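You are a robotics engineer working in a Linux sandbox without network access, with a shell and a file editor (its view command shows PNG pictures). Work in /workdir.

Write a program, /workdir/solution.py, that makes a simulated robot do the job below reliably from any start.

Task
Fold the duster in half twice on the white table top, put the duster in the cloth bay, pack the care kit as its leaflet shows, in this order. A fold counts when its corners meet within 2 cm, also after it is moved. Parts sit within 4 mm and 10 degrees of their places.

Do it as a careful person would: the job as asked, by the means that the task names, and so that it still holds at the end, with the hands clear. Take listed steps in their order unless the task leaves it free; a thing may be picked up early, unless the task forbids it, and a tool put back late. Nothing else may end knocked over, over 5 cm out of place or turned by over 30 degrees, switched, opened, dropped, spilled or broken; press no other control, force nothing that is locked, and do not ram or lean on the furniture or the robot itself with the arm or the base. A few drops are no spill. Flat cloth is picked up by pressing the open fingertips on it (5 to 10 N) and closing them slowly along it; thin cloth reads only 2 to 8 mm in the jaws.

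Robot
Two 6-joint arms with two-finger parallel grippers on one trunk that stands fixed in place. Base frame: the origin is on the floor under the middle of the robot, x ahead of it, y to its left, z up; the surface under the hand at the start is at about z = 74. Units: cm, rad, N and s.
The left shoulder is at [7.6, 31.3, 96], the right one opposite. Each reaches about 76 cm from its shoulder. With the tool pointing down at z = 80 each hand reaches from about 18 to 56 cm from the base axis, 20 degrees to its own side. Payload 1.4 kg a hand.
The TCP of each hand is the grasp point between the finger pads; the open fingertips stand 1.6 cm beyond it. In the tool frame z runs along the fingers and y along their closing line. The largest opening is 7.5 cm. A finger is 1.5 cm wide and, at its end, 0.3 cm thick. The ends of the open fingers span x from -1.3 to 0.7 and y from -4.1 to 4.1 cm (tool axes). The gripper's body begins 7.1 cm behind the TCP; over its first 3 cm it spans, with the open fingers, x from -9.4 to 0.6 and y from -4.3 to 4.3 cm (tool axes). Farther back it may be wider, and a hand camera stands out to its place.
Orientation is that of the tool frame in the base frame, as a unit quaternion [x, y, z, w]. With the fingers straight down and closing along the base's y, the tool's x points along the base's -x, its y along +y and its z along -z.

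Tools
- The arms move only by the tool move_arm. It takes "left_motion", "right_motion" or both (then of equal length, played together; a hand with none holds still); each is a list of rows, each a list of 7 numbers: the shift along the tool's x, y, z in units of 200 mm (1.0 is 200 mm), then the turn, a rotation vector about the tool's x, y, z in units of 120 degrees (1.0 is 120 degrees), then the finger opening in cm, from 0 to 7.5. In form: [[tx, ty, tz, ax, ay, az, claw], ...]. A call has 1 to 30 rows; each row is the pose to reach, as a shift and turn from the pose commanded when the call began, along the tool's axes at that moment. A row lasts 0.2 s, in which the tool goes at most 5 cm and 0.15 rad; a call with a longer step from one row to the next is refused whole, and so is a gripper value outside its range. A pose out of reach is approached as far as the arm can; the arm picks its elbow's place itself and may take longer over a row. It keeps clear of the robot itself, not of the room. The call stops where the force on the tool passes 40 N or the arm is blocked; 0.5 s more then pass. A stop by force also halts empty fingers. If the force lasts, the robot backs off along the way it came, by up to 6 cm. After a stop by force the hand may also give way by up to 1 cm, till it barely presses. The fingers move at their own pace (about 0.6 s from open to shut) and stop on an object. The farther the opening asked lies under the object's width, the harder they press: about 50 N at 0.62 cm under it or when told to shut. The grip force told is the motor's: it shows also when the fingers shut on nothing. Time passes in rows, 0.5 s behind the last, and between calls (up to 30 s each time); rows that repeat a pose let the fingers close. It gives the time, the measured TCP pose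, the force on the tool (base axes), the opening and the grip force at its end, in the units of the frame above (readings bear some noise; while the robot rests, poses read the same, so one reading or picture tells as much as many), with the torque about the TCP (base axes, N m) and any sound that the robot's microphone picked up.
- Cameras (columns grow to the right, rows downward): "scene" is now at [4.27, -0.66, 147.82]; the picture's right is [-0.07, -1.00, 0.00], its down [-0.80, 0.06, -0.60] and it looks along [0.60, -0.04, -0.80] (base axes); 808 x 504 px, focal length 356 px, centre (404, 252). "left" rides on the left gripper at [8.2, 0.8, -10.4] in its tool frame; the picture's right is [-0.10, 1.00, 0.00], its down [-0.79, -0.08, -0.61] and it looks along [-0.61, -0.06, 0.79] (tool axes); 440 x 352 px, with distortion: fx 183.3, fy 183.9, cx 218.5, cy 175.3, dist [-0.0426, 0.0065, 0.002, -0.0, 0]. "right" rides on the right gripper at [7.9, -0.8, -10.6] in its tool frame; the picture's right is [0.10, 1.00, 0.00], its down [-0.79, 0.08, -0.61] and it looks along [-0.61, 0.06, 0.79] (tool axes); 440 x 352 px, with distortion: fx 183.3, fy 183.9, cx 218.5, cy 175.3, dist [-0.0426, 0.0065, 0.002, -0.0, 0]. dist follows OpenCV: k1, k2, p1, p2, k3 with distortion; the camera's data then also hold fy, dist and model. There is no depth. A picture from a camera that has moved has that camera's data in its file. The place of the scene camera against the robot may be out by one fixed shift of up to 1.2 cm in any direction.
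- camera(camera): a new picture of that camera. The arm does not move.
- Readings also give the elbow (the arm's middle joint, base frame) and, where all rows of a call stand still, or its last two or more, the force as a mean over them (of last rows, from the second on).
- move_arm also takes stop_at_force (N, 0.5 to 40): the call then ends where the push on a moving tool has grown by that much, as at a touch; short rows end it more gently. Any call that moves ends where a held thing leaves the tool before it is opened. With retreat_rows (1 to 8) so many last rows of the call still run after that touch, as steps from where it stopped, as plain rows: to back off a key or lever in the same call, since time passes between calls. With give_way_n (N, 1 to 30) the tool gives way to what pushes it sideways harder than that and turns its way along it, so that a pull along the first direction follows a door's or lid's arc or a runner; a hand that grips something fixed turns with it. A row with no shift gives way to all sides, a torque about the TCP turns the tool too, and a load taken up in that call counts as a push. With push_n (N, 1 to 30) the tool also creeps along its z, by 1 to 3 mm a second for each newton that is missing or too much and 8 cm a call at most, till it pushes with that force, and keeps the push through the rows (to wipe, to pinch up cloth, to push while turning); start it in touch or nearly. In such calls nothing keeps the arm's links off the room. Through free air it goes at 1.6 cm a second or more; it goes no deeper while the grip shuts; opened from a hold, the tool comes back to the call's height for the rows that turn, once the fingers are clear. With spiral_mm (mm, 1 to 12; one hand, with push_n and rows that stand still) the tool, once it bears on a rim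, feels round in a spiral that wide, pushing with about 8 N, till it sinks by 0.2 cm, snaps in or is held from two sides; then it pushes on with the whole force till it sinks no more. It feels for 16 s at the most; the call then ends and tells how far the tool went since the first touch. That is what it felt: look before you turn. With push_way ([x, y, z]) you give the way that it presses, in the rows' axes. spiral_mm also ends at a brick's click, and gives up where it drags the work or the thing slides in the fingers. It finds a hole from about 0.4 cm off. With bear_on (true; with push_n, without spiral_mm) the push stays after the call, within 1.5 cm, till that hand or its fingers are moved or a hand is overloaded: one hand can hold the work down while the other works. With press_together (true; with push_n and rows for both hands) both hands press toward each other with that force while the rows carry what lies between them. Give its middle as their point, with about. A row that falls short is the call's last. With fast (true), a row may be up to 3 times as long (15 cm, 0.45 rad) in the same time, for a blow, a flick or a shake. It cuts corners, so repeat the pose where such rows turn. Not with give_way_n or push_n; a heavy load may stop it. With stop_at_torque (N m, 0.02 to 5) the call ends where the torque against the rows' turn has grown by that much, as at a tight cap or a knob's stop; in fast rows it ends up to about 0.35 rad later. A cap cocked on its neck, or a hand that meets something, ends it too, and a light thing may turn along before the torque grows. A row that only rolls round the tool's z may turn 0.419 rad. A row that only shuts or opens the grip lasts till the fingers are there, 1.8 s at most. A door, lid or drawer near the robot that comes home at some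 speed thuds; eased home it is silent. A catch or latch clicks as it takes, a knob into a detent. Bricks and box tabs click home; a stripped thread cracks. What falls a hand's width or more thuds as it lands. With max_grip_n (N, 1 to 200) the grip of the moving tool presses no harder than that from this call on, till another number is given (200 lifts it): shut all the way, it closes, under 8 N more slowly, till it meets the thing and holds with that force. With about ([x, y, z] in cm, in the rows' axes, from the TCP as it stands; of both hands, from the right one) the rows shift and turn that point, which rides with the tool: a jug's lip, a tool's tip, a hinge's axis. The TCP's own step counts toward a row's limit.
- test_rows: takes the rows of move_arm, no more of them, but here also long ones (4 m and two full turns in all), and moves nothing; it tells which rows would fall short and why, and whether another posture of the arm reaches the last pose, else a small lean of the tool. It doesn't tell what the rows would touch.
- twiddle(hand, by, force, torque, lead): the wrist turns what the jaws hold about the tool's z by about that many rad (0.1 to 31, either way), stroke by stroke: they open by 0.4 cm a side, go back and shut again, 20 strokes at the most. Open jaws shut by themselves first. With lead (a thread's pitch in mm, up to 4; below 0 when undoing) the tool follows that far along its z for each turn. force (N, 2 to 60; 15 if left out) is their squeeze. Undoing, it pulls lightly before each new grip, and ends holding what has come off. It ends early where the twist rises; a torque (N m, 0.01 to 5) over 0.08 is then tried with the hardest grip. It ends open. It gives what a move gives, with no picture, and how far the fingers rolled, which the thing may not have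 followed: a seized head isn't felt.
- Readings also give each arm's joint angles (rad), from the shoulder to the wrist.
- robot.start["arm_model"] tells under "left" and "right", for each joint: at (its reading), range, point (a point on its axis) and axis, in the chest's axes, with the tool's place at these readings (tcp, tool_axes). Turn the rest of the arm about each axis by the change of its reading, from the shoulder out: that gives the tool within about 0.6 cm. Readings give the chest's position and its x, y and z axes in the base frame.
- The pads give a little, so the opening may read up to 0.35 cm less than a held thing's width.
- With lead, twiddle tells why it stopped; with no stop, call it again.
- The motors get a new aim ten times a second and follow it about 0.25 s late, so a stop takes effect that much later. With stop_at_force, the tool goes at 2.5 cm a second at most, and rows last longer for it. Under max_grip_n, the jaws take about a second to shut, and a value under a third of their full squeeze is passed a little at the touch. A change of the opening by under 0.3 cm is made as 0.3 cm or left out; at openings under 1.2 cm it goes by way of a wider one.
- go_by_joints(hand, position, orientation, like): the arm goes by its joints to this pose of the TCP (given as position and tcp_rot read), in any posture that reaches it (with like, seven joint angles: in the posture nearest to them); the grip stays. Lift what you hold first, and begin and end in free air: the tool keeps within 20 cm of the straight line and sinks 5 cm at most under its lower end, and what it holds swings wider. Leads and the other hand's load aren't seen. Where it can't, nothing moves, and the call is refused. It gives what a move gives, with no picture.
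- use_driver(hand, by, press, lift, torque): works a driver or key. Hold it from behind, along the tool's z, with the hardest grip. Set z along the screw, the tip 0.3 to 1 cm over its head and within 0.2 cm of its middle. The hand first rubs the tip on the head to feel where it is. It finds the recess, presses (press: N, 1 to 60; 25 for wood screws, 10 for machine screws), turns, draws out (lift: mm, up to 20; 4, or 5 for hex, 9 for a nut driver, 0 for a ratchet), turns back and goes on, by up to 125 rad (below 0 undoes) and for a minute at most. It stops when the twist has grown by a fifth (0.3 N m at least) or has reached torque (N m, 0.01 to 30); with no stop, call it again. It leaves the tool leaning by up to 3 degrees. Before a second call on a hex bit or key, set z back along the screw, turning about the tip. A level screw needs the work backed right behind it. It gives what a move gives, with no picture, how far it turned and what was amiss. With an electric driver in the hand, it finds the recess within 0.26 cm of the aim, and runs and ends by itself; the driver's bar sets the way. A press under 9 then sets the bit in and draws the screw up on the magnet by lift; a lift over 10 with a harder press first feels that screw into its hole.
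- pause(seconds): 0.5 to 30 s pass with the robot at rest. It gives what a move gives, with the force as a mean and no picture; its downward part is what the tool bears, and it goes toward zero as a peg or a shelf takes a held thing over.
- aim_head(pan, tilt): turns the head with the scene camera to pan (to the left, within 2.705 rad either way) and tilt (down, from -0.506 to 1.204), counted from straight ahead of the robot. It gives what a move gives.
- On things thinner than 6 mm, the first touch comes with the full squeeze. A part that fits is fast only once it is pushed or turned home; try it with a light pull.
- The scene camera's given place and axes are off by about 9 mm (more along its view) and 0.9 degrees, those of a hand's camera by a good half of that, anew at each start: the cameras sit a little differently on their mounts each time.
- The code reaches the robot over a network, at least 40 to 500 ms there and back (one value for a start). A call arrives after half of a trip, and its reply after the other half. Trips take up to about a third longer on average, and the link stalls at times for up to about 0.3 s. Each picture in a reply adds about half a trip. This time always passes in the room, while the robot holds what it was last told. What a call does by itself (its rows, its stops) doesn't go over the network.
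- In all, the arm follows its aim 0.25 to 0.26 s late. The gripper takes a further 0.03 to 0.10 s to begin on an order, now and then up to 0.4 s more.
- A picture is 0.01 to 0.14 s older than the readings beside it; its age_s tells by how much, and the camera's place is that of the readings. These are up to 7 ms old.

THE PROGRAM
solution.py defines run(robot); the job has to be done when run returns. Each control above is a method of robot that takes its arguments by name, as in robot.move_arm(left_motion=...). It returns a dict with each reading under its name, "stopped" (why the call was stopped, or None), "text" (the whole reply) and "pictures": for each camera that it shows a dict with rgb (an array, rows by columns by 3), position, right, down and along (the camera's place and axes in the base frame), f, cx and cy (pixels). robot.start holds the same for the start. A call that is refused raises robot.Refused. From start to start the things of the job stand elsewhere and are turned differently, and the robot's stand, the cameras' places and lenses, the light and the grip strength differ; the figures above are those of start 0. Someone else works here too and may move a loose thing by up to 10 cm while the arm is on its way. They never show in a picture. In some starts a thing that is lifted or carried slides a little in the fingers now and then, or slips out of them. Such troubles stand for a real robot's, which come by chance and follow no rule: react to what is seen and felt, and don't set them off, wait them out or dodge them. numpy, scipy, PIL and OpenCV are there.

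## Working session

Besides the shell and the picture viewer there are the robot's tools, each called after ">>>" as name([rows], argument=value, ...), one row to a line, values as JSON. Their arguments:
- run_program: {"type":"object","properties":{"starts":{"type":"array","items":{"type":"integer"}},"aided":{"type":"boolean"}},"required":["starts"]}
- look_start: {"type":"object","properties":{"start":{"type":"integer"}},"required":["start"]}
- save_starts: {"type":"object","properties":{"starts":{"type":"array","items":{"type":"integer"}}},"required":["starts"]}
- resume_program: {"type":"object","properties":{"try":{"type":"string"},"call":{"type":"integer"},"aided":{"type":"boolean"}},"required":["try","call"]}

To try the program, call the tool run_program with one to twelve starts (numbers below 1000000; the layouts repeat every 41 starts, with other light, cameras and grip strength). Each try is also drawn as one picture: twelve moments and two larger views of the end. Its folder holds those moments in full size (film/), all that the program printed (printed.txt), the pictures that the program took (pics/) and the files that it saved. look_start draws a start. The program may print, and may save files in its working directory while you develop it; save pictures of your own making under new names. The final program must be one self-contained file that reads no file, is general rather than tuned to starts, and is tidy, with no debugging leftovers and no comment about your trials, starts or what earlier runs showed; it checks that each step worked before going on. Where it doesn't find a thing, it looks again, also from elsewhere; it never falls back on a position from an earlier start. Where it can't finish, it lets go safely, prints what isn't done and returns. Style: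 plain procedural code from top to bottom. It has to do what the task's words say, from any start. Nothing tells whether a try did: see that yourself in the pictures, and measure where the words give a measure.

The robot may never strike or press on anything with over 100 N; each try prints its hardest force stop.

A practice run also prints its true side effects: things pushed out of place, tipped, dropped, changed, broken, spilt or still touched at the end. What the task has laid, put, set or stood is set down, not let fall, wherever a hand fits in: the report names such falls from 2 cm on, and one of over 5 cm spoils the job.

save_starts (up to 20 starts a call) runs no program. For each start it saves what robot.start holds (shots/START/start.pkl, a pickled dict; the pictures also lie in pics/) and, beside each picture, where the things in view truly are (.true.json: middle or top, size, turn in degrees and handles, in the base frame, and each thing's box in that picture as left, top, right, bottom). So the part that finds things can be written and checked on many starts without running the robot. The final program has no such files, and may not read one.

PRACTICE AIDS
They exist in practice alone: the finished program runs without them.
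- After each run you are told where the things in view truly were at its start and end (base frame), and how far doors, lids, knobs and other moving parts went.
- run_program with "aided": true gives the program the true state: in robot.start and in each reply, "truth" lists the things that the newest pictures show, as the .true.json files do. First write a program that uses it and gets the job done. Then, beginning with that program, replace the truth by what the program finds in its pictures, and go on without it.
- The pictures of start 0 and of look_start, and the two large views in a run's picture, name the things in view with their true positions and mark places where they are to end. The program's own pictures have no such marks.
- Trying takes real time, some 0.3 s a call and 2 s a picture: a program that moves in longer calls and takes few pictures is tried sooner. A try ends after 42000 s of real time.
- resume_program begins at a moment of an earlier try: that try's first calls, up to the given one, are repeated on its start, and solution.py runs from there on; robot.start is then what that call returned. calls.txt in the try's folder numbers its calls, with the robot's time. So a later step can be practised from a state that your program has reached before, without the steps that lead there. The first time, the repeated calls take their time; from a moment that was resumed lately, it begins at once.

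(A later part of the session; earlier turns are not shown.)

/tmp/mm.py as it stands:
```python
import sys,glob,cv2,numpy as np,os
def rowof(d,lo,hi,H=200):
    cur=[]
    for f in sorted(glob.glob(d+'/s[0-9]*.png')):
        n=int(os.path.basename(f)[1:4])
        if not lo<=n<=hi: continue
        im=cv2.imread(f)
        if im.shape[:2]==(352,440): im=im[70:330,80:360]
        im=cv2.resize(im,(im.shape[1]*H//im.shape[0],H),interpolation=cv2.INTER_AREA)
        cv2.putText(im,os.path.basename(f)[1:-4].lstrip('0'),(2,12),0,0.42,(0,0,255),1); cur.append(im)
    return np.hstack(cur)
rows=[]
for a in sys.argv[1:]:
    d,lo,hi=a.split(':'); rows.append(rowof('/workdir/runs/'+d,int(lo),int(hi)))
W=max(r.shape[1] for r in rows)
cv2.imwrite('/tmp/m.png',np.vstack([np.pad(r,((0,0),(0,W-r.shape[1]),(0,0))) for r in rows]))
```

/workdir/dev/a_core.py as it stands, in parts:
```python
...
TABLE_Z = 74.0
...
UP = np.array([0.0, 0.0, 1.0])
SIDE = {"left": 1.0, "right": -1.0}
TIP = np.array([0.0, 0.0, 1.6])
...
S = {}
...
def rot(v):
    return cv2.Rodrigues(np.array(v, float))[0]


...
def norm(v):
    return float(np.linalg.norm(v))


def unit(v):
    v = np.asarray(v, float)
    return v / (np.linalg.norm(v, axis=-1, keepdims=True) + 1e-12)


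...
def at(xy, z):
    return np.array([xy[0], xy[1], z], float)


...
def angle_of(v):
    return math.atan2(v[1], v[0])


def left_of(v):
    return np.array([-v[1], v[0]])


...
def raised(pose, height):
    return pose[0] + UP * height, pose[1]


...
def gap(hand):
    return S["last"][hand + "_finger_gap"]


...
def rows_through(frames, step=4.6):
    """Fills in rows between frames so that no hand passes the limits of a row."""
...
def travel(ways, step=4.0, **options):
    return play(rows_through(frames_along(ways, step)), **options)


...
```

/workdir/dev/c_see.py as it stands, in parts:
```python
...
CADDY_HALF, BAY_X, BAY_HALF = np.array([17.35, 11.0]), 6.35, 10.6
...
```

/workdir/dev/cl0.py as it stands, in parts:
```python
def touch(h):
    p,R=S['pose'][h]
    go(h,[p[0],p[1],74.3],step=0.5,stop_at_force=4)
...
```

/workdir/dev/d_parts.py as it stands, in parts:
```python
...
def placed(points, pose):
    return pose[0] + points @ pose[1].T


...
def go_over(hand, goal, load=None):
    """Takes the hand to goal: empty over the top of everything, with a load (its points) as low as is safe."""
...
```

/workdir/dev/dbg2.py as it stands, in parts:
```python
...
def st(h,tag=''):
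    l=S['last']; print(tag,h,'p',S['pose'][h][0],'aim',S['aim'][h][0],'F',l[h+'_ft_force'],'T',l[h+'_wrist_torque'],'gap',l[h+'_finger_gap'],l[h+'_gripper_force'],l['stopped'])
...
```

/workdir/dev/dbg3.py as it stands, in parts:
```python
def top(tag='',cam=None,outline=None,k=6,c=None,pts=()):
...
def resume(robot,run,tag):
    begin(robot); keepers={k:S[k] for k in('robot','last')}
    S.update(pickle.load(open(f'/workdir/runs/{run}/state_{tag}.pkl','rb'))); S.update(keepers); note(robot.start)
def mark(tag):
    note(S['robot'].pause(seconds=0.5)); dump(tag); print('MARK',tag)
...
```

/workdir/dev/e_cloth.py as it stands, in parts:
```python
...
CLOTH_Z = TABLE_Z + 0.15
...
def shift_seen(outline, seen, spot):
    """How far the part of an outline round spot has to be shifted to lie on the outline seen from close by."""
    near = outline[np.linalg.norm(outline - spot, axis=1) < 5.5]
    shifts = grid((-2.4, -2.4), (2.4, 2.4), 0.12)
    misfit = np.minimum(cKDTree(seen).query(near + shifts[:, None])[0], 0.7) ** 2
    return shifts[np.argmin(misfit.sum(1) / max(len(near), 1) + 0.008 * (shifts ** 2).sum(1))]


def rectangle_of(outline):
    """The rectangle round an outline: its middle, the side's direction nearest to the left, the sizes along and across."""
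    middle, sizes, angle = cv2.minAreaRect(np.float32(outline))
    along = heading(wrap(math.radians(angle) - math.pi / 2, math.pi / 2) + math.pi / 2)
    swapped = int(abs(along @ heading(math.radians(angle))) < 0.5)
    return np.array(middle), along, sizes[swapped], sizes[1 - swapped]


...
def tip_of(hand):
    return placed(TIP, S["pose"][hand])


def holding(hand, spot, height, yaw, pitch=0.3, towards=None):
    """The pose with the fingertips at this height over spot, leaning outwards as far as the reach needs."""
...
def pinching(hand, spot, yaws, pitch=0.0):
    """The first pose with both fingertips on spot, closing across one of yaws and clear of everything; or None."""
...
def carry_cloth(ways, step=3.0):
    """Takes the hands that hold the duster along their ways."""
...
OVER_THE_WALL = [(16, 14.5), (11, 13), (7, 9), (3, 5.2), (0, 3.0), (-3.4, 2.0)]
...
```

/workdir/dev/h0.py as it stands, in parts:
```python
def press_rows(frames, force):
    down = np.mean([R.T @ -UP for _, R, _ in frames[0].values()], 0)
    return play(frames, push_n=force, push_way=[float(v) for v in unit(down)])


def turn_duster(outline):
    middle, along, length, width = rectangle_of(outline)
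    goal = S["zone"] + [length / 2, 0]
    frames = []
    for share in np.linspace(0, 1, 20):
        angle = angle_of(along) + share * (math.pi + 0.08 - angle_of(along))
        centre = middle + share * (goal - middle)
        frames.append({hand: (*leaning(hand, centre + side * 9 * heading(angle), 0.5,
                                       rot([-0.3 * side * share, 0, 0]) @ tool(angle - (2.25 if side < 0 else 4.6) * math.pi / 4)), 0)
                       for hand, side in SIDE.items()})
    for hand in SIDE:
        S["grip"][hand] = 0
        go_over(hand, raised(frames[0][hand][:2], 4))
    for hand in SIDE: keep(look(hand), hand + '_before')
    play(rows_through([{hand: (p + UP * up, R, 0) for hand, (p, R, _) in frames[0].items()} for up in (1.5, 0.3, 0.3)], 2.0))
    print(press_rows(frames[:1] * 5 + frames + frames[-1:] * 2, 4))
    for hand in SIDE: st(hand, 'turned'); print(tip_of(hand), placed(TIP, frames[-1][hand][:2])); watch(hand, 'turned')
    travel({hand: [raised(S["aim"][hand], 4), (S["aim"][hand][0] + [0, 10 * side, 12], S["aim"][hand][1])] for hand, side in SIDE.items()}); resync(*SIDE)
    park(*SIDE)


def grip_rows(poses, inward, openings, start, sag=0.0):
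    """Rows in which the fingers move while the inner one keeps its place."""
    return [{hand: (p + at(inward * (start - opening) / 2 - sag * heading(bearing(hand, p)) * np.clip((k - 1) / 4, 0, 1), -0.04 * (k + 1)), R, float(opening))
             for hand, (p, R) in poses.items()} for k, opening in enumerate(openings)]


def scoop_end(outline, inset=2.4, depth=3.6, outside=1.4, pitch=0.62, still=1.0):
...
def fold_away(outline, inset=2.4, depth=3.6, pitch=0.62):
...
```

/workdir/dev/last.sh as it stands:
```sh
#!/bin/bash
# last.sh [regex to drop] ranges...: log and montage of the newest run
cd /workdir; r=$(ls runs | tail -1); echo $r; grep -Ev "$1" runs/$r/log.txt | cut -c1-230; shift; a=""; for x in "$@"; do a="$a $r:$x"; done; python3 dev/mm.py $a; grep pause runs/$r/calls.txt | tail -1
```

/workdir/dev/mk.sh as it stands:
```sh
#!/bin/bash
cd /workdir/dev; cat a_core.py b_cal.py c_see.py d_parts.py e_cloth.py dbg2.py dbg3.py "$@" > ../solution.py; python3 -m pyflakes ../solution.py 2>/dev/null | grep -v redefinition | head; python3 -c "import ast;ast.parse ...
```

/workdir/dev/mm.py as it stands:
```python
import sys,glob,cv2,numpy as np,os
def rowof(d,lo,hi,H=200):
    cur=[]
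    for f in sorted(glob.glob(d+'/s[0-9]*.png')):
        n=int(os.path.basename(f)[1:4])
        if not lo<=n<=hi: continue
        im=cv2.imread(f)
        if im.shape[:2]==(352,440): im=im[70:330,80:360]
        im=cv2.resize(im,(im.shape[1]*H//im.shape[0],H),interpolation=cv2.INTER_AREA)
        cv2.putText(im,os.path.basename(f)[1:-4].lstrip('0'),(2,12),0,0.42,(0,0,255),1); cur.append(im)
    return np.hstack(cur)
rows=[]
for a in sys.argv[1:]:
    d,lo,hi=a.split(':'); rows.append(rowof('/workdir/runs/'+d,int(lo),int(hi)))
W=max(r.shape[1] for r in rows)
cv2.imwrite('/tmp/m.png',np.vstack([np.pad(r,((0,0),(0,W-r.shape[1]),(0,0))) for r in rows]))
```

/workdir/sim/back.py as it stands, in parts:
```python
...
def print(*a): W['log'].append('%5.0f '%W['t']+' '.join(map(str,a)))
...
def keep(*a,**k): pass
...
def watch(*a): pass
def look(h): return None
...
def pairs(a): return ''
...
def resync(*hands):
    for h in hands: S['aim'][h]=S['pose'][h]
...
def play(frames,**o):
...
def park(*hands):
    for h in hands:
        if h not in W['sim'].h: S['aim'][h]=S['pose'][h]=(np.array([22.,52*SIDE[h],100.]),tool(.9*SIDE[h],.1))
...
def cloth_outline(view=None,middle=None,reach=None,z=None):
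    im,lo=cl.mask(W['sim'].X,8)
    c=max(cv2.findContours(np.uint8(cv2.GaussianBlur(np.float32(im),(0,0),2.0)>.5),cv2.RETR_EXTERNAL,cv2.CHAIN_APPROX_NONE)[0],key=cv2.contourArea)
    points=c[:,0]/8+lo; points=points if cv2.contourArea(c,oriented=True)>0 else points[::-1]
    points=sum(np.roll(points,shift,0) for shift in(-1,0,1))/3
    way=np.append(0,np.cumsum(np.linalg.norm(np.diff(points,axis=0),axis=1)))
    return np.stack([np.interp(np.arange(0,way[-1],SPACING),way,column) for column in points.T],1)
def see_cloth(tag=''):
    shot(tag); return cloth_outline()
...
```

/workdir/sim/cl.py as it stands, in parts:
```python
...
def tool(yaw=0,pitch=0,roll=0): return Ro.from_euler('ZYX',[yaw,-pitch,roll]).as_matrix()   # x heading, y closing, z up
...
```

View /tmp/m.png

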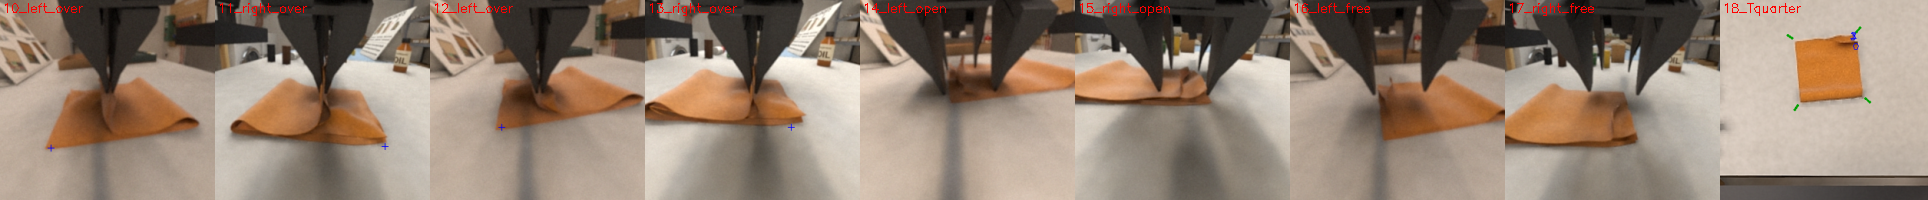

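```bash
cd /workdir/dev; grep pause ../runs/046_start21/calls.txt | tail -2; cat >> h0.py <<'E'


def sweep_release(out, low=1.2, opening=2.4, reach=5.5):
    """Opens with the inner finger still, then sweeps it outwards over the hem."""
    start = {hand: (S["aim"][hand][0] + UP * (TABLE_Z + low - tip_of(hand)[2]), S["aim"][hand][1]) for hand in SIDE}
    steps = [(0, 0, 0), (0, 0, 0), (0.3, 0, 0.7), (0.6, 0, 1.3), (0.9, 0, 1.9), (opening / 2, 0, opening), (opening / 2, 0, opening)]
    steps += [(opening / 2 + x, 0, opening) for x in np.arange(0.6, reach, 0.6)]
    play([{hand: (p + at(out * x, up), R, w) for hand, (p, R) in start.items()} for x, up, w in steps])
    for hand in SIDE: st(hand, 'open'); watch(hand, 'open')
    travel({hand: [raised(S["aim"][hand], 6.0)] for hand in SIDE}, 2.0); resync(*SIDE)
    for hand in SIDE: watch(hand, 'free')
E
cat > h3.py <<'E'

def run(robot):
    resume(robot, '046_start21', 'down')
    ahead = unit(np.array([1, -0.02]))
    sweep_release(ahead, 1.3)
    park(*SIDE); print(rectangle_of(see_cloth('quarter')), pairs(ahead)); mark('quarter')
E
./mk.sh h0.py h3.py; sed -i 's/def rowof(d,lo,hi,H=200)/def rowof(d,lo,hi,H=int(os.environ.get("H",200)))/' mm.py
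```

```text
362 615.6 s pause
372 635.2 s pause
```

>>> resume_program(try="046_start21", call=362, aided=true)

```text
start 21: the program ran to its end; ended at 636 s after 10 calls; force stops 0; side effects: none; picture: runs/047_start21/film.png
truly, at the start (base frame, cm): duster middle [49.1, -17.2, 76.3], its own corners [[45.2, -20.5, 74.1], [53.9, -25.7, 74.1], [45.2, -21.4, 78.3], [41.5, -6.6, 74.1]], 22% lying open; white table top top [56.0, -17.0, 74.0], turned -90.0 degrees; cloth bay top [49.5, -49.5, 74.4], turned -90.0 degrees; worktop oil bottle middle [71.4, 22.9, 79.6], turned 135.0 degrees; green beeswax tin middle [40.9, 23.1, 76.3], turned 171.0 degrees; touch up pot middle [25.3, 14.3, 76.9], turned -159.0 degrees; cork block middle [42.9, 14.0, 77.7], turned 141.0 degrees; brown filler stick middle [51.7, -2.6, 77.0], turned 117.0 degrees; white filler stick middle [28.0, 3.3, 77.0], turned -165.0 degrees; black filler stick middle [53.1, 10.6, 77.0], turned 133.0 degrees; yellow filler stick middle [47.5, 21.4, 77.0], turned -62.0 degrees; folded shorts middle [41.0, 63.8, 76.4], turned -89.0 degrees; folded shorts middle [40.4, 62.9, 74.8], turned -91.0 degrees; care kit caddy middle [43.1, -49.5, 75.7], turned -90.0 degrees
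truly, at the end (base frame, cm): duster middle [48.4, -9.3, 74.3], its own corners [[55.8, -14.2, 75.7], [56.7, -13.8, 74.1], [56.9, -13.8, 74.3], [56.8, -13.4, 75.1]], 27% lying open; white table top top [56.0, -17.0, 74.0], turned -90.0 degrees; cloth bay top [49.5, -49.5, 74.4], turned -90.0 degrees; worktop oil bottle middle [71.4, 22.9, 79.6], turned 135.0 degrees; green beeswax tin middle [40.9, 23.1, 76.3], turned 171.0 degrees; touch up pot middle [32.8, 30.6, 75.6], turned 171.0 degrees; cork block middle [51.2, 33.7, 77.7], turned -176.0 degrees; brown filler stick middle [33.0, 19.2, 77.0], turned 159.0 degrees; white filler stick middle [41.1, 35.3, 77.0], turned -82.0 degrees; black filler stick middle [27.2, 21.2, 77.0], turned 158.0 degrees; yellow filler stick middle [47.5, 21.4, 77.0], turned -62.0 degrees; care kit caddy middle [43.1, -49.5, 75.7], turned -90.0 degrees; folded shorts middle [41.0, 63.8, 76.4], turned -89.0 degrees; folded shorts middle [40.4, 62.9, 74.8], turned -91.0 degrees
```

```bash
H=300 /workdir/dev/last.sh "over left|^ *5[0-9][0-9]" 1:5
```

```text
047_start21
 619.8 open left p [55.53 -0.36 75.86] aim [56.3  -1.4  75.94] F [-2.0, -0.3, 1.0] T [0.02, 0.0, 0.02] gap 2.38 0.1 None
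 619.8 open ([[56.1, -14.0, 75.4], [56.7, -13.9, 74.1], [56.9, -13.8, 74.3], [56.9, -13.4, 75.0]], 0.27, 76.1) [1.4, 0.3, 0.8, 1.1, 1.4, 1.0] 2.38 tip [55.52 -1.25 74.54]
 619.8 open right p [ 55.93 -13.64  76.47] aim [ 55.98 -13.41  76.01] F [-4.9, -0.6, -0.4] T [-0.01, -0.03, -0.01] gap 2.37 0.1 None
 619.8 open ([[56.1, -14.0, 75.4], [56.7, -13.9, 74.1], [56.9, -13.8, 74.3], [56.9, -13.4, 75.0]], 0.27, 76.1) [1.4, 0.3, 0.8, 1.1, 1.4, 1.0] 2.37 tip [ 55.96 -12.72  75.16]
 623.0 free ([[55.8, -14.2, 75.7], [56.7, -13.8, 74.1], [56.9, -13.8, 74.3], [56.8, -13.4, 75.1]], 0.27, 76.2) [1.9, 0.3, 0.9, 1.4, 1.8, 1.1] 2.38 tip [56.35 -1.82 80.1 ]
 623.0 free ([[55.8, -14.2, 75.7], [56.7, -13.8, 74.1], [56.9, -13.8, 74.3], [56.8, -13.4, 75.1]], 0.27, 76.2) [1.9, 0.3, 0.9, 1.4, 1.8, 1.1] 2.37 tip [ 55.92 -12.76  80.53]
 633.5 top 5 quarter ([[55.8, -14.2, 75.7], [56.7, -13.8, 74.1], [56.9, -13.8, 74.3], [56.8, -13.4, 75.1]], 0.27, 76.2) area 218 [1.9, 0.3, 0.9, 1.4, 1.8, 1.1]
 633.5 (array([48.29, -8.78]), array([-0.27,  0.96]), 15.081304550170898, 15.322286605834961) ('in frame', [[-0.7, -0.4, 1.7], [0.1, 0.0, 0.1], [0.3, 0.0, 0.3], [0.2, 0.4, 1.1]])
 635.8 MARK quarter
372 635.8 s pause
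```

View /tmp/m.png

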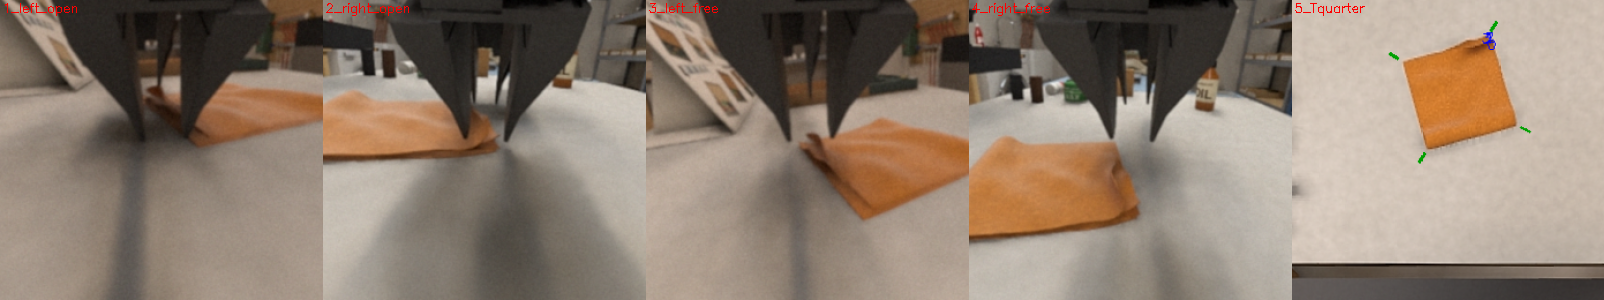

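```bash
cd /workdir/dev
cat >> h0.py <<'E'


def to_bay(outline, depth=3.2, outside=1.4, lateral=0.0):
    hand = "right"
    middle, along, width, length = rectangle_of(outline)
    ahead = -left_of(along); opening = depth + outside
    spot = middle - ahead * (length / 2 - 0.3 - (depth - outside) / 2) + along * lateral
    pose = pinching(hand, spot, [angle_of(along)], 0.1)
    S["grip"][hand] = opening
    go_over(hand, raised(pose, 5.0))
    view = look(hand); seen = cloth_outline(view, spot, 9, CLOTH_Z + 0.4)
    shift = shift_seen(outline, seen, spot); print('shift', shift)
    keep(view, hand + "_aim", [at(q + shift, CLOTH_Z + 0.4) for q in outline[::6] if norm(q - spot) < 5.5])
    pose = (pose[0] + at(ahead * (shift @ ahead), 0), pose[1])
    play(rows_through([{hand: (*raised(pose, up), opening)} for up in (3.0, 1.6, 1.0)], 3.0))
    print(press_rows(grip_rows({hand: S["aim"][hand]}, ahead, [opening] * 5 + list(np.arange(opening - 0.4, 0.5, -0.4)) + [0] * 2, opening, 0.7), 6))
    st(hand, 'shut'); watch(hand, 'shut')
    here = tip_of(hand)[:2]
    travel({hand: [raised(S["aim"][hand], 4.0)] * 2}, 2.0); resync(hand); watch(hand, 'up')
    carry_cloth({hand: [holding(hand, here + ahead * x, h, angle_of(along), 0.1) for x, h in ((3, 9), (6, 14), (7, 17))]}, 2.0)
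    watch(hand, 'hang')
    centre, ahead = placed(np.array([BAY_X - 0.7, 0, 0]), S["caddy"])[:2], S["caddy"][1][:2, 0]
    along, yaw = left_of(ahead), angle_of(ahead)
    carry_cloth({hand: [holding(hand, centre + along * y, 17.5, yaw, 0.1, ahead) for y in (12, -16)]}, 2.5)
    watch(hand, 'beyond')
    for part in (OVER_THE_WALL[:3], OVER_THE_WALL[3:]):
        carry_cloth({hand: [holding(hand, centre - along * y, h, yaw, 0.1, ahead) for y, h in part]}, 1.2)
        watch(hand, 'wall')
    mark('inbay')
    p, R = S["aim"][hand]
    play([{hand: (p + at(along * w / 2, 0), R, w)} for w in (0.6, 1.2, 1.8, 2.4, 3.0, 3.6, 3.6)])
    watch(hand, 'open')
    travel({hand: [raised(S["aim"][hand], 7.0)]}, 2.0); watch(hand, 'free')
    print('BAY', pairs(ahead))
E
cat > h4.py <<'E'

def run(robot):
    resume(robot, '047_start21', 'quarter')
    to_bay(see_cloth('quarter'))
    park(*SIDE); top('bay', c=S['caddy'][0][:2] + [6, 0])
E
./mk.sh h0.py h4.py
```

```text
(no output)
```

>>> resume_program(try="047_start21", call=372, aided=true)

```text
start 21: the program ran to its end; ended at 692 s after 30 calls; force stops 0; side effects: none; picture: runs/048_start21/film.png
truly, at the start (base frame, cm): duster middle [49.1, -17.2, 76.3], its own corners [[45.2, -20.5, 74.1], [53.9, -25.7, 74.1], [45.2, -21.4, 78.3], [41.5, -6.6, 74.1]], 22% lying open; white table top top [56.0, -17.0, 74.0], turned -90.0 degrees; cloth bay top [49.5, -49.5, 74.4], turned -90.0 degrees; worktop oil bottle middle [71.4, 22.9, 79.6], turned 135.0 degrees; green beeswax tin middle [40.9, 23.1, 76.3], turned 171.0 degrees; touch up pot middle [25.3, 14.3, 76.9], turned -159.0 degrees; cork block middle [42.9, 14.0, 77.7], turned 141.0 degrees; brown filler stick middle [51.7, -2.6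, 77.0], turned 117.0 degrees; white filler stick middle [28.0, 3.3, 77.0], turned -165.0 degrees; black filler stick middle [53.1, 10.6, 77.0], turned 133.0 degrees; yellow filler stick middle [47.5, 21.4, 77.0], turned -62.0 degrees; folded shorts middle [41.0, 63.8, 76.4], turned -89.0 degrees; folded shorts middle [40.4, 62.9, 74.8], turned -91.0 degrees; care kit caddy middle [43.1, -49.5, 75.7], turned -90.0 degrees
truly, at the end (base frame, cm): duster middle [50.2, -52.9, 75.0], its own corners [[42.7, -57.8, 75.2], [46.4, -60.1, 77.1], [46.5, -60.6, 78.5], [49.4, -59.5, 78.1]], 28% lying open; white table top top [56.0, -17.0, 74.0], turned -90.0 degrees; cloth bay top [49.5, -49.5, 74.4], turned -90.0 degrees; worktop oil bottle middle [71.4, 22.9, 79.6], turned 135.0 degrees; green beeswax tin middle [40.9, 23.1, 76.3], turned 171.0 degrees; touch up pot middle [32.8, 30.6, 75.6], turned 171.0 degrees; cork block middle [51.2, 33.7, 77.7], turned -176.0 degrees; brown filler stick middle [33.0, 19.2, 77.0], turned 159.0 degrees; white filler stick middle [41.1, 35.3, 77.0], turned -82.0 degrees; black filler stick middle [27.2, 21.2, 77.0], turned 158.0 degrees; yellow filler stick middle [47.5, 21.4, 77.0], turned -62.0 degrees; care kit caddy middle [43.1, -49.5, 75.7], turned -90.0 degrees; folded shorts middle [41.0, 63.8, 76.4], turned -89.0 degrees; folded shorts middle [40.4, 62.9, 74.8], turned -91.0 degrees
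```

```bash
H=250 /workdir/dev/last.sh "over left|^ *5[0-9][0-9]" 2:6 7:12
```

```text
048_start21
 635.8 top 1 quarter ([[55.8, -14.2, 75.7], [56.7, -13.8, 74.1], [56.9, -13.8, 74.3], [56.8, -13.4, 75.1]], 0.27, 76.2) area 218 [1.9, 0.3, 0.9, 1.4, 1.8, 1.1]
 647.8 shift [ 0.   -0.12]
 654.5 True
 654.5 shut right p [ 43.8  -10.56  75.99] aim [ 43.8  -10.56  75.99] F [-2.9, -1.0, 6.5] T [0.0, 0.02, 0.02] gap 0.18 57.3 None
 654.5 shut ([[55.6, -14.0, 75.2], [58.3, -12.9, 74.1], [58.6, -12.9, 74.6], [57.6, -10.4, 75.5]], 0.26, 76.4) [3.1, 0.6, 2.8, 4.1, 3.3, 2.9] 0.18 tip [ 43.77 -10.42  74.4 ]
 656.7 up ([[55.7, -13.9, 75.2], [58.5, -12.8, 74.1], [58.7, -12.8, 74.6], [57.7, -10.3, 75.5]], 0.25, 78.2) [3.2, 0.5, 2.8, 4.1, 3.3, 3.0] 0.18 tip [ 43.99 -10.52  76.34]
 660.1 hang ([[53.1, -12.5, 78.8], [51.3, -11.8, 75.0], [53.2, -10.5, 74.1], [52.4, -7.1, 75.5]], 0.1, 92.6) [4.3, 2.5, 3.8, 6.4, 5.1, 4.9] 0.18 tip [50.46 -8.66 90.75]
 670.2 beyond ([[47.6, -69.3, 79.1], [50.1, -59.5, 77.2], [50.2, -59.2, 76.9], [53.2, -64.1, 77.2]], 0.14, 94.3) [10.3, 0.4, 5.8, 7.9, 10.7, 5.5] 0.18 tip [ 48.87 -65.13  91.51]
 674.6 wall ([[45.0, -65.3, 74.2], [47.7, -60.6, 75.9], [48.2, -60.6, 75.6], [52.1, -68.3, 74.3]], 0.18, 85.4) [5.7, 0.6, 8.7, 7.7, 5.9, 9.0] 0.18 tip [ 48.83 -56.51  83.26]
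 678.7 wall ([[42.7, -57.8, 75.1], [46.4, -60.1, 77.1], [46.5, -60.7, 78.5], [49.4, -59.5, 78.1]], 0.26, 78.5) [4.8, 1.5, 3.2, 7.5, 5.9, 3.2] 0.18 tip [ 48.78 -46.23  76.05]
 681.0 MARK inbay
 683.5 open ([[42.7, -57.8, 75.2], [46.4, -60.1, 77.1], [46.5, -60.6, 78.5], [49.4, -59.5, 78.1]], 0.28, 78.5) [4.8, 1.5, 3.1, 7.5, 5.8, 3.2] 3.55 tip [ 48.61 -44.    75.88]
 686.1 free ([[42.7, -57.8, 75.2], [46.4, -60.1, 77.1], [46.5, -60.6, 78.5], [49.4, -59.5, 78.1]], 0.28, 78.5) [4.8, 1.5, 3.1, 7.5, 5.8, 3.2] 3.55 tip [ 48.51 -43.97  82.55]
 686.1 BAY ('in frame', [[-3.5, 1.7, 1.2], [0.1, -0.6, 3.1], [0.2, -1.1, 4.5], [3.1, -0.0, 4.1]])
 690.7 top 11 bay ([[42.7, -57.8, 75.2], [46.4, -60.1, 77.1], [46.5, -60.6, 78.5], [49.4, -59.5, 78.1]], 0.28, 78.5) area False [4.8, 1.5, 3.1, 7.5, 5.8, 3.2]
396 681.0 s pause
```

View /tmp/m.png

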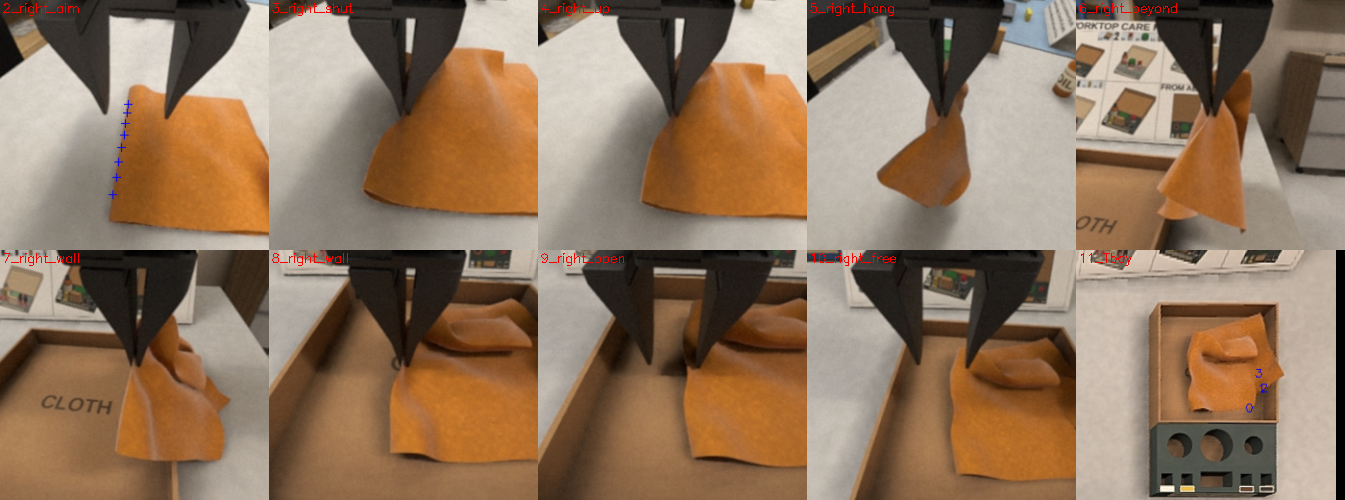

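```bash
cd /workdir/dev
python3 - <<'E'
s=open('h0.py').read()
s=s.replace("share * (math.pi + 0.08 - angle_of(along))","share * (-0.08 - angle_of(along))")
s=s.replace("tool(angle - (2.25 if side < 0 else 4.6) * math.pi / 4))","tool(angle + (0.47 if side < 0 else -1.38)))")
a=s.index("def to_bay")
s=s[:a]+'''def to_bay(outline, depth=4.8, outside=1.2, lateral=0.0, t=0.2, still=1.0, force=8, high=9.0):
    hand = "right"
    middle, along, width, length = rectangle_of(outline)
    ahead = -left_of(along); opening = depth + outside
    spot = middle - along * (width / 2 - 0.3 - (depth - outside) / 2) + ahead * lateral
    pose = pinching(hand, spot, [angle_of(ahead)], 0.1)
    pitch = math.asin(pose[1][:2, 2] @ ahead)
    S["grip"][hand] = opening
    go_over(hand, raised(pose, 5.0))
    view = look(hand); seen = cloth_outline(view, spot, 9, CLOTH_Z + 0.4)
    shift = shift_seen(outline, seen, spot); print('shift', shift)
    keep(view, hand + "_aim", [at(q + shift, CLOTH_Z + 0.4) for q in outline[::6] if norm(q - spot) < 5.5])
    R = pose[1] @ rot([-t / opening, 0, 0])
    pose = (placed(TIP, pose) + at(along * (shift @ along), 0) - R @ TIP, R)
    play(rows_through([{hand: (*raised(pose, up), opening)} for up in (3.0, 1.6, 1.0)], 3.0))
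    print(press_rows(grip_rows({hand: S["aim"][hand]}, along * still, [opening] * 5 + list(np.arange(opening - 0.4, 0.5, -0.4)) + [0] * 2, opening, 0.7), force))
    st(hand, 'shut'); watch(hand, 'shut')
    here = tip_of(hand)[:2]
    travel({hand: [raised(S["aim"][hand], 4.0)] * 2}, 2.0); resync(hand); watch(hand, 'up')
    centre, ahead = placed(np.array([BAY_X - 0.7, 0, 0]), S["caddy"])[:2], S["caddy"][1][:2, 0]
    along, yaw = left_of(ahead), angle_of(ahead)
    way = lambda stations: {hand: [holding(hand, centre + along * y + ahead * lateral, h, yaw, pitch, ahead) for y, h in stations]}
    carry_cloth(way([(min((here - centre) @ along - 3, 22), 4), (16, high - 1), (12, high)]), 1.5); watch(hand, 'before')
    carry_cloth(way([(7, high - 1), (3, 5.2)]), 1.2); watch(hand, 'wall')
    carry_cloth(way([(0, 3.2), (-4, 2.0)]), 1.2); watch(hand, 'in')
    p, R = S["aim"][hand]
    play([{hand: (p - at(along * w / 2, 0), R, w)} for w in (0.6, 1.2, 1.8, 2.4, 3.0, 3.6, 3.6)])
    travel({hand: [raised(S["aim"][hand], 7.0)]}, 2.0); watch(hand, 'free')
    print('BAY', pairs(ahead))
'''
open('h0.py','w').write(s)
E
cat > h1.py <<'E'

def run(robot):
    resume(robot, '026_start21', 'half'); resync(*SIDE); S['grip'] = {h: gap(h) for h in SIDE}
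    S['duster'] = None
    turn_duster(see_cloth('half'))
    outline = see_cloth('turned'); print(rectangle_of(outline)); mark('turned')
    scoop_end(outline)
    ahead = fold_away(outline); mark('down')
    sweep_release(ahead, 1.4)
    park(*SIDE); outline = see_cloth('quarter'); print(rectangle_of(outline), pairs(ahead)); mark('quarter')
    to_bay(outline)
    park(*SIDE); top('bay', c=S['caddy'][0][:2] + [6, 0])
E
./mk.sh h0.py h1.py; sed -i 's/tail -1$/tail -3/' last.sh
```

```text
(no output)
```

>>> resume_program(try="026_start21", call=304, aided=true)

```text
start 21: the program ran to its end; ended at 676 s after 89 calls; force stops 0; side effects: none; picture: runs/049_start21/film.png
truly, at the start (base frame, cm): duster middle [49.1, -17.2, 76.3], its own corners [[45.2, -20.5, 74.1], [53.9, -25.7, 74.1], [45.2, -21.4, 78.3], [41.5, -6.6, 74.1]], 22% lying open; white table top top [56.0, -17.0, 74.0], turned -90.0 degrees; cloth bay top [49.5, -49.5, 74.4], turned -90.0 degrees; worktop oil bottle middle [71.4, 22.9, 79.6], turned 135.0 degrees; green beeswax tin middle [40.9, 23.1, 76.3], turned 171.0 degrees; touch up pot middle [25.3, 14.3, 76.9], turned -159.0 degrees; cork block middle [42.9, 14.0, 77.7], turned 141.0 degrees; brown filler stick middle [51.7, -2.6, 77.0], turned 117.0 degrees; white filler stick middle [28.0, 3.3, 77.0], turned -165.0 degrees; black filler stick middle [53.1, 10.6, 77.0], turned 133.0 degrees; yellow filler stick middle [47.5, 21.4, 77.0], turned -62.0 degrees; folded shorts middle [41.0, 63.8, 76.4], turned -89.0 degrees; folded shorts middle [40.4, 62.9, 74.8], turned -91.0 degrees; care kit caddy middle [43.1, -49.5, 75.7], turned -90.0 degrees
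truly, at the end (base frame, cm): duster middle [47.2, -46.3, 75.5], its own corners [[44.9, -35.0, 79.1], [49.1, -45.0, 75.9], [55.5, -41.0, 75.0], [45.2, -35.5, 79.0]], 30% lying open; white table top top [56.0, -17.0, 74.0], turned -90.0 degrees; cloth bay top [49.5, -49.5, 74.4], turned -90.0 degrees; worktop oil bottle middle [71.4, 22.9, 79.6], turned 135.0 degrees; green beeswax tin middle [40.9, 23.1, 76.3], turned 171.0 degrees; touch up pot middle [32.8, 30.6, 75.6], turned 171.0 degrees; cork block middle [51.2, 33.7, 77.7], turned -176.0 degrees; brown filler stick middle [33.0, 19.2, 77.0], turned 159.0 degrees; white filler stick middle [41.1, 35.3, 77.0], turned -82.0 degrees; black filler stick middle [27.2, 21.2, 77.0], turned 158.0 degrees; yellow filler stick middle [47.5, 21.4, 77.0], turned -62.0 degrees; care kit caddy middle [43.1, -49.5, 75.7], turned -90.0 degrees; folded shorts middle [41.0, 63.8, 76.4], turned -89.0 degrees; folded shorts middle [40.4, 62.9, 74.8], turned -91.0 degrees
```

```bash
H=200 /workdir/dev/last.sh "over right|True$|aim .* F " 6:13 15:23 24:32
```

```text
049_start21
 525.8 top 1 half ([[25.5, 4.3, 74.1], [32.3, -23.8, 74.3], [31.8, -23.3, 75.0], [26.5, 3.6, 74.2]], 0.5, 75.9) area 419 [28.9, 1.0, 27.4, 1.2, 28.3, 28.0]
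 556.0 [49.37 -7.45 74.33] [48.87 -7.72 74.5 ]
 556.0 turned ([[54.0, -0.3, 74.1], [25.7, -1.3, 74.4], [26.3, -0.5, 75.0], [53.4, -1.1, 74.2]], 0.48, 75.9) [28.3, 1.2, 27.1, 1.0, 27.7, 27.7] 0.0 tip [49.37 -7.45 74.33]
 556.0 [30.98 -6.88 74.45] [30.92 -6.28 74.5 ]
 556.0 turned ([[54.0, -0.3, 74.1], [25.7, -1.3, 74.4], [26.3, -0.5, 75.0], [53.4, -1.1, 74.2]], 0.48, 75.9) [28.3, 1.2, 27.1, 1.0, 27.7, 27.7] 0.0 tip [30.98 -6.88 74.45]
 566.2 top 6 turned ([[54.1, -0.3, 74.1], [25.6, -1.2, 74.1], [26.1, -0.5, 74.8], [53.5, -1.0, 74.2]], 0.49, 75.9) area 410 [28.5, 1.1, 27.4, 0.9, 28.0, 27.9]
 566.2 (array([40.47, -7.25]), array([0., 1.]), 15.0, 29.939327239990234)
 568.5 MARK turned
 590.7 shift [0.12 0.6 ]
 590.7 shift [ 0.12 -0.12]
 593.8 down [array([-0.11, -0.03,  1.42]), array([-0.13,  0.09,  1.35])]
 598.4 [ 2.47 -1.25 -0.13]
 598.4 shut ([[53.3, 0.3, 74.1], [28.5, -3.3, 74.0], [28.6, -2.5, 76.2], [52.9, -0.6, 74.2]], 0.44, 76.9) [25.1, 2.3, 24.5, 1.0, 24.9, 24.5] 0.22 tip [29.19 -2.8  74.28]
 598.4 [2.06 0.68 0.15]
 598.4 shut ([[53.3, 0.3, 74.1], [28.5, -3.3, 74.0], [28.6, -2.5, 76.2], [52.9, -0.6, 74.2]], 0.43, 76.9) [25.1, 2.3, 24.5, 1.0, 24.9, 24.5] 0.22 tip [ 28.78 -11.79  74.56]
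 601.4 up ([[53.2, 0.1, 74.1], [28.2, -2.8, 76.2], [28.2, -1.8, 78.4], [52.9, -1.6, 74.4]], 0.45, 78.4) [25.3, 2.4, 25.0, 1.8, 25.4, 24.8] 0.22 tip [28.83 -2.12 76.66]
 601.4 up ([[53.2, 0.1, 74.1], [28.2, -2.8, 76.2], [28.2, -1.8, 78.4], [52.9, -1.6, 74.4]], 0.45, 78.4) [25.3, 2.4, 25.0, 1.8, 25.4, 24.8] 0.22 tip [ 28.43 -12.05  77.59]
 606.3 over left [55.14 -0.05] [0.36 0.72] (0, array([-2.3, -0.3])) tip [43.58 -2.31 82.44] ([[53.2, 0.1, 74.1], [43.0, -2.9, 81.9], [43.0, -2.0, 84.1], [52.9, -1.6, 74.4]], 0.28, 84.1)
 610.0 over left [55.14 -0.05] [ 0.96 -0.12] (0, array([-2.3,  0.5])) tip [49.2  -0.97 77.27] ([[53.8, 0.1, 74.1], [48.6, -1.5, 76.7], [48.7, -0.7, 78.9], [53.7, -1.4, 74.2]], 0.27, 78.9)
 613.1 over left [55.14 -0.05] [ 0.96 -0.12] (3, array([-1.1, -0.4])) tip [52.01 -2.32 75.9 ] ([[54.7, -0.1, 74.1], [51.3, -3.0, 75.3], [51.4, -2.1, 77.5], [55.0, -0.8, 74.1]], 0.25, 77.5)
 616.0 MARK down
 620.2 open ([[53.7, 0.4, 74.1], [53.1, -3.9, 76.1], [56.1, -2.2, 77.0], [54.2, -0.1, 74.1]], 0.26, 77.3) [4.8, 3.6, 4.1, 0.7, 4.6, 4.4] 2.37 tip [55.92  0.17 74.63]
 620.2 open ([[53.7, 0.4, 74.1], [53.1, -3.9, 76.1], [56.1, -2.2, 77.0], [54.2, -0.1, 74.1]], 0.26, 77.3) [4.8, 3.6, 4.1, 0.7, 4.6, 4.4] 2.42 tip [ 56.49 -13.31  74.95]
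 623.4 free ([[53.7, 0.4, 74.1], [53.8, -3.6, 75.7], [57.0, -1.6, 74.1], [54.2, -0.1, 74.1]], 0.27, 76.6) [4.3, 4.1, 3.2, 0.7, 3.9, 3.9] 2.37 tip [59.18 -1.49 79.82]
 623.4 free ([[53.7, 0.4, 74.1], [53.8, -3.6, 75.7], [57.0, -1.6, 74.1], [54.2, -0.1, 74.1]], 0.27, 76.6) [4.3, 4.1, 3.2, 0.7, 3.9, 3.9] 2.42 tip [ 56.42 -13.46  80.22]
 633.4 top 23 quarter ([[53.7, 0.4, 74.1], [53.8, -3.6, 75.7], [57.0, -1.6, 74.1], [54.2, -0.1, 74.1]], 0.27, 76.6) area 212 [4.3, 4.1, 3.2, 0.7, 3.9, 3.9]
 633.4 (array([51.55, -8.73]), array([-0.34,  0.94]), 15.953431129455566, 15.48417854309082) ('in frame', [[-1.0, 1.6, 0.1], [-0.9, -2.4, 1.7], [2.3, -0.4, 0.1], [-0.5, 1.1, 0.1]])
 635.7 MARK quarter
 643.1 shift [-0.12  0.48]
 650.6 shut ([[52.3, 0.1, 74.1], [53.3, -6.2, 75.8], [55.4, -1.0, 74.1], [52.8, -0.2, 74.1]], 0.24, 77.6) [6.6, 5.9, 2.7, 0.6, 3.3, 6.3] 0.22 tip [ 53.57 -11.8   74.57]
 653.0 up ([[51.5, 0.3, 74.1], [51.5, -6.1, 75.8], [53.5, -0.5, 74.3], [51.9, 0.0, 74.1]], 0.26, 77.9) [6.6, 6.1, 1.7, 0.5, 2.2, 6.3] 0.22 tip [ 52.   -11.95  75.  ]
 658.6 before ([[46.4, -23.8, 74.1], [49.1, -32.8, 76.6], [54.8, -30.1, 74.1], [46.9, -24.0, 74.1]], 0.2, 85.9) [9.7, 6.8, 10.0, 0.5, 10.5, 9.4] 0.22 tip [ 48.95 -36.61  83.26]
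 662.3 wall ([[44.9, -27.8, 74.1], [48.8, -37.7, 78.9], [55.2, -34.6, 75.3], [45.4, -28.0, 74.1]], 0.28, 81.9) [11.7, 8.0, 11.9, 0.5, 12.4, 11.3] 0.22 tip [ 48.78 -45.3   79.65]
 665.5 in ([[44.9, -35.0, 79.2], [49.1, -45.0, 75.9], [55.4, -40.9, 74.9], [45.2, -35.5, 79.1]], 0.29, 79.3) [11.3, 7.6, 12.3, 0.6, 12.8, 10.8] 0.22 tip [ 49.21 -52.45  76.28]
 670.5 free ([[44.9, -35.0, 79.1], [49.1, -45.0, 75.9], [55.5, -41.0, 75.0], [45.2, -35.5, 79.0]], 0.3, 79.3) [11.3, 7.6, 12.3, 0.6, 12.9, 10.7] 3.62 tip [ 48.84 -54.24  82.44]
 670.5 BAY ('in frame', [[-3.8, 4.1, 5.1], [0.4, -5.9, 1.9], [6.8, -1.9, 1.0], [-3.5, 3.6, 5.0]])
 675.1 top 31 bay ([[44.9, -35.0, 79.1], [49.1, -45.0, 75.9], [55.5, -41.0, 75.0], [45.2, -35.5, 79.0]], 0.3, 79.3) area False [11.3, 7.6, 12.3, 0.6, 12.9, 10.7]
326 568.5 s pause
360 616.0 s pause
370 635.7 s pause
```

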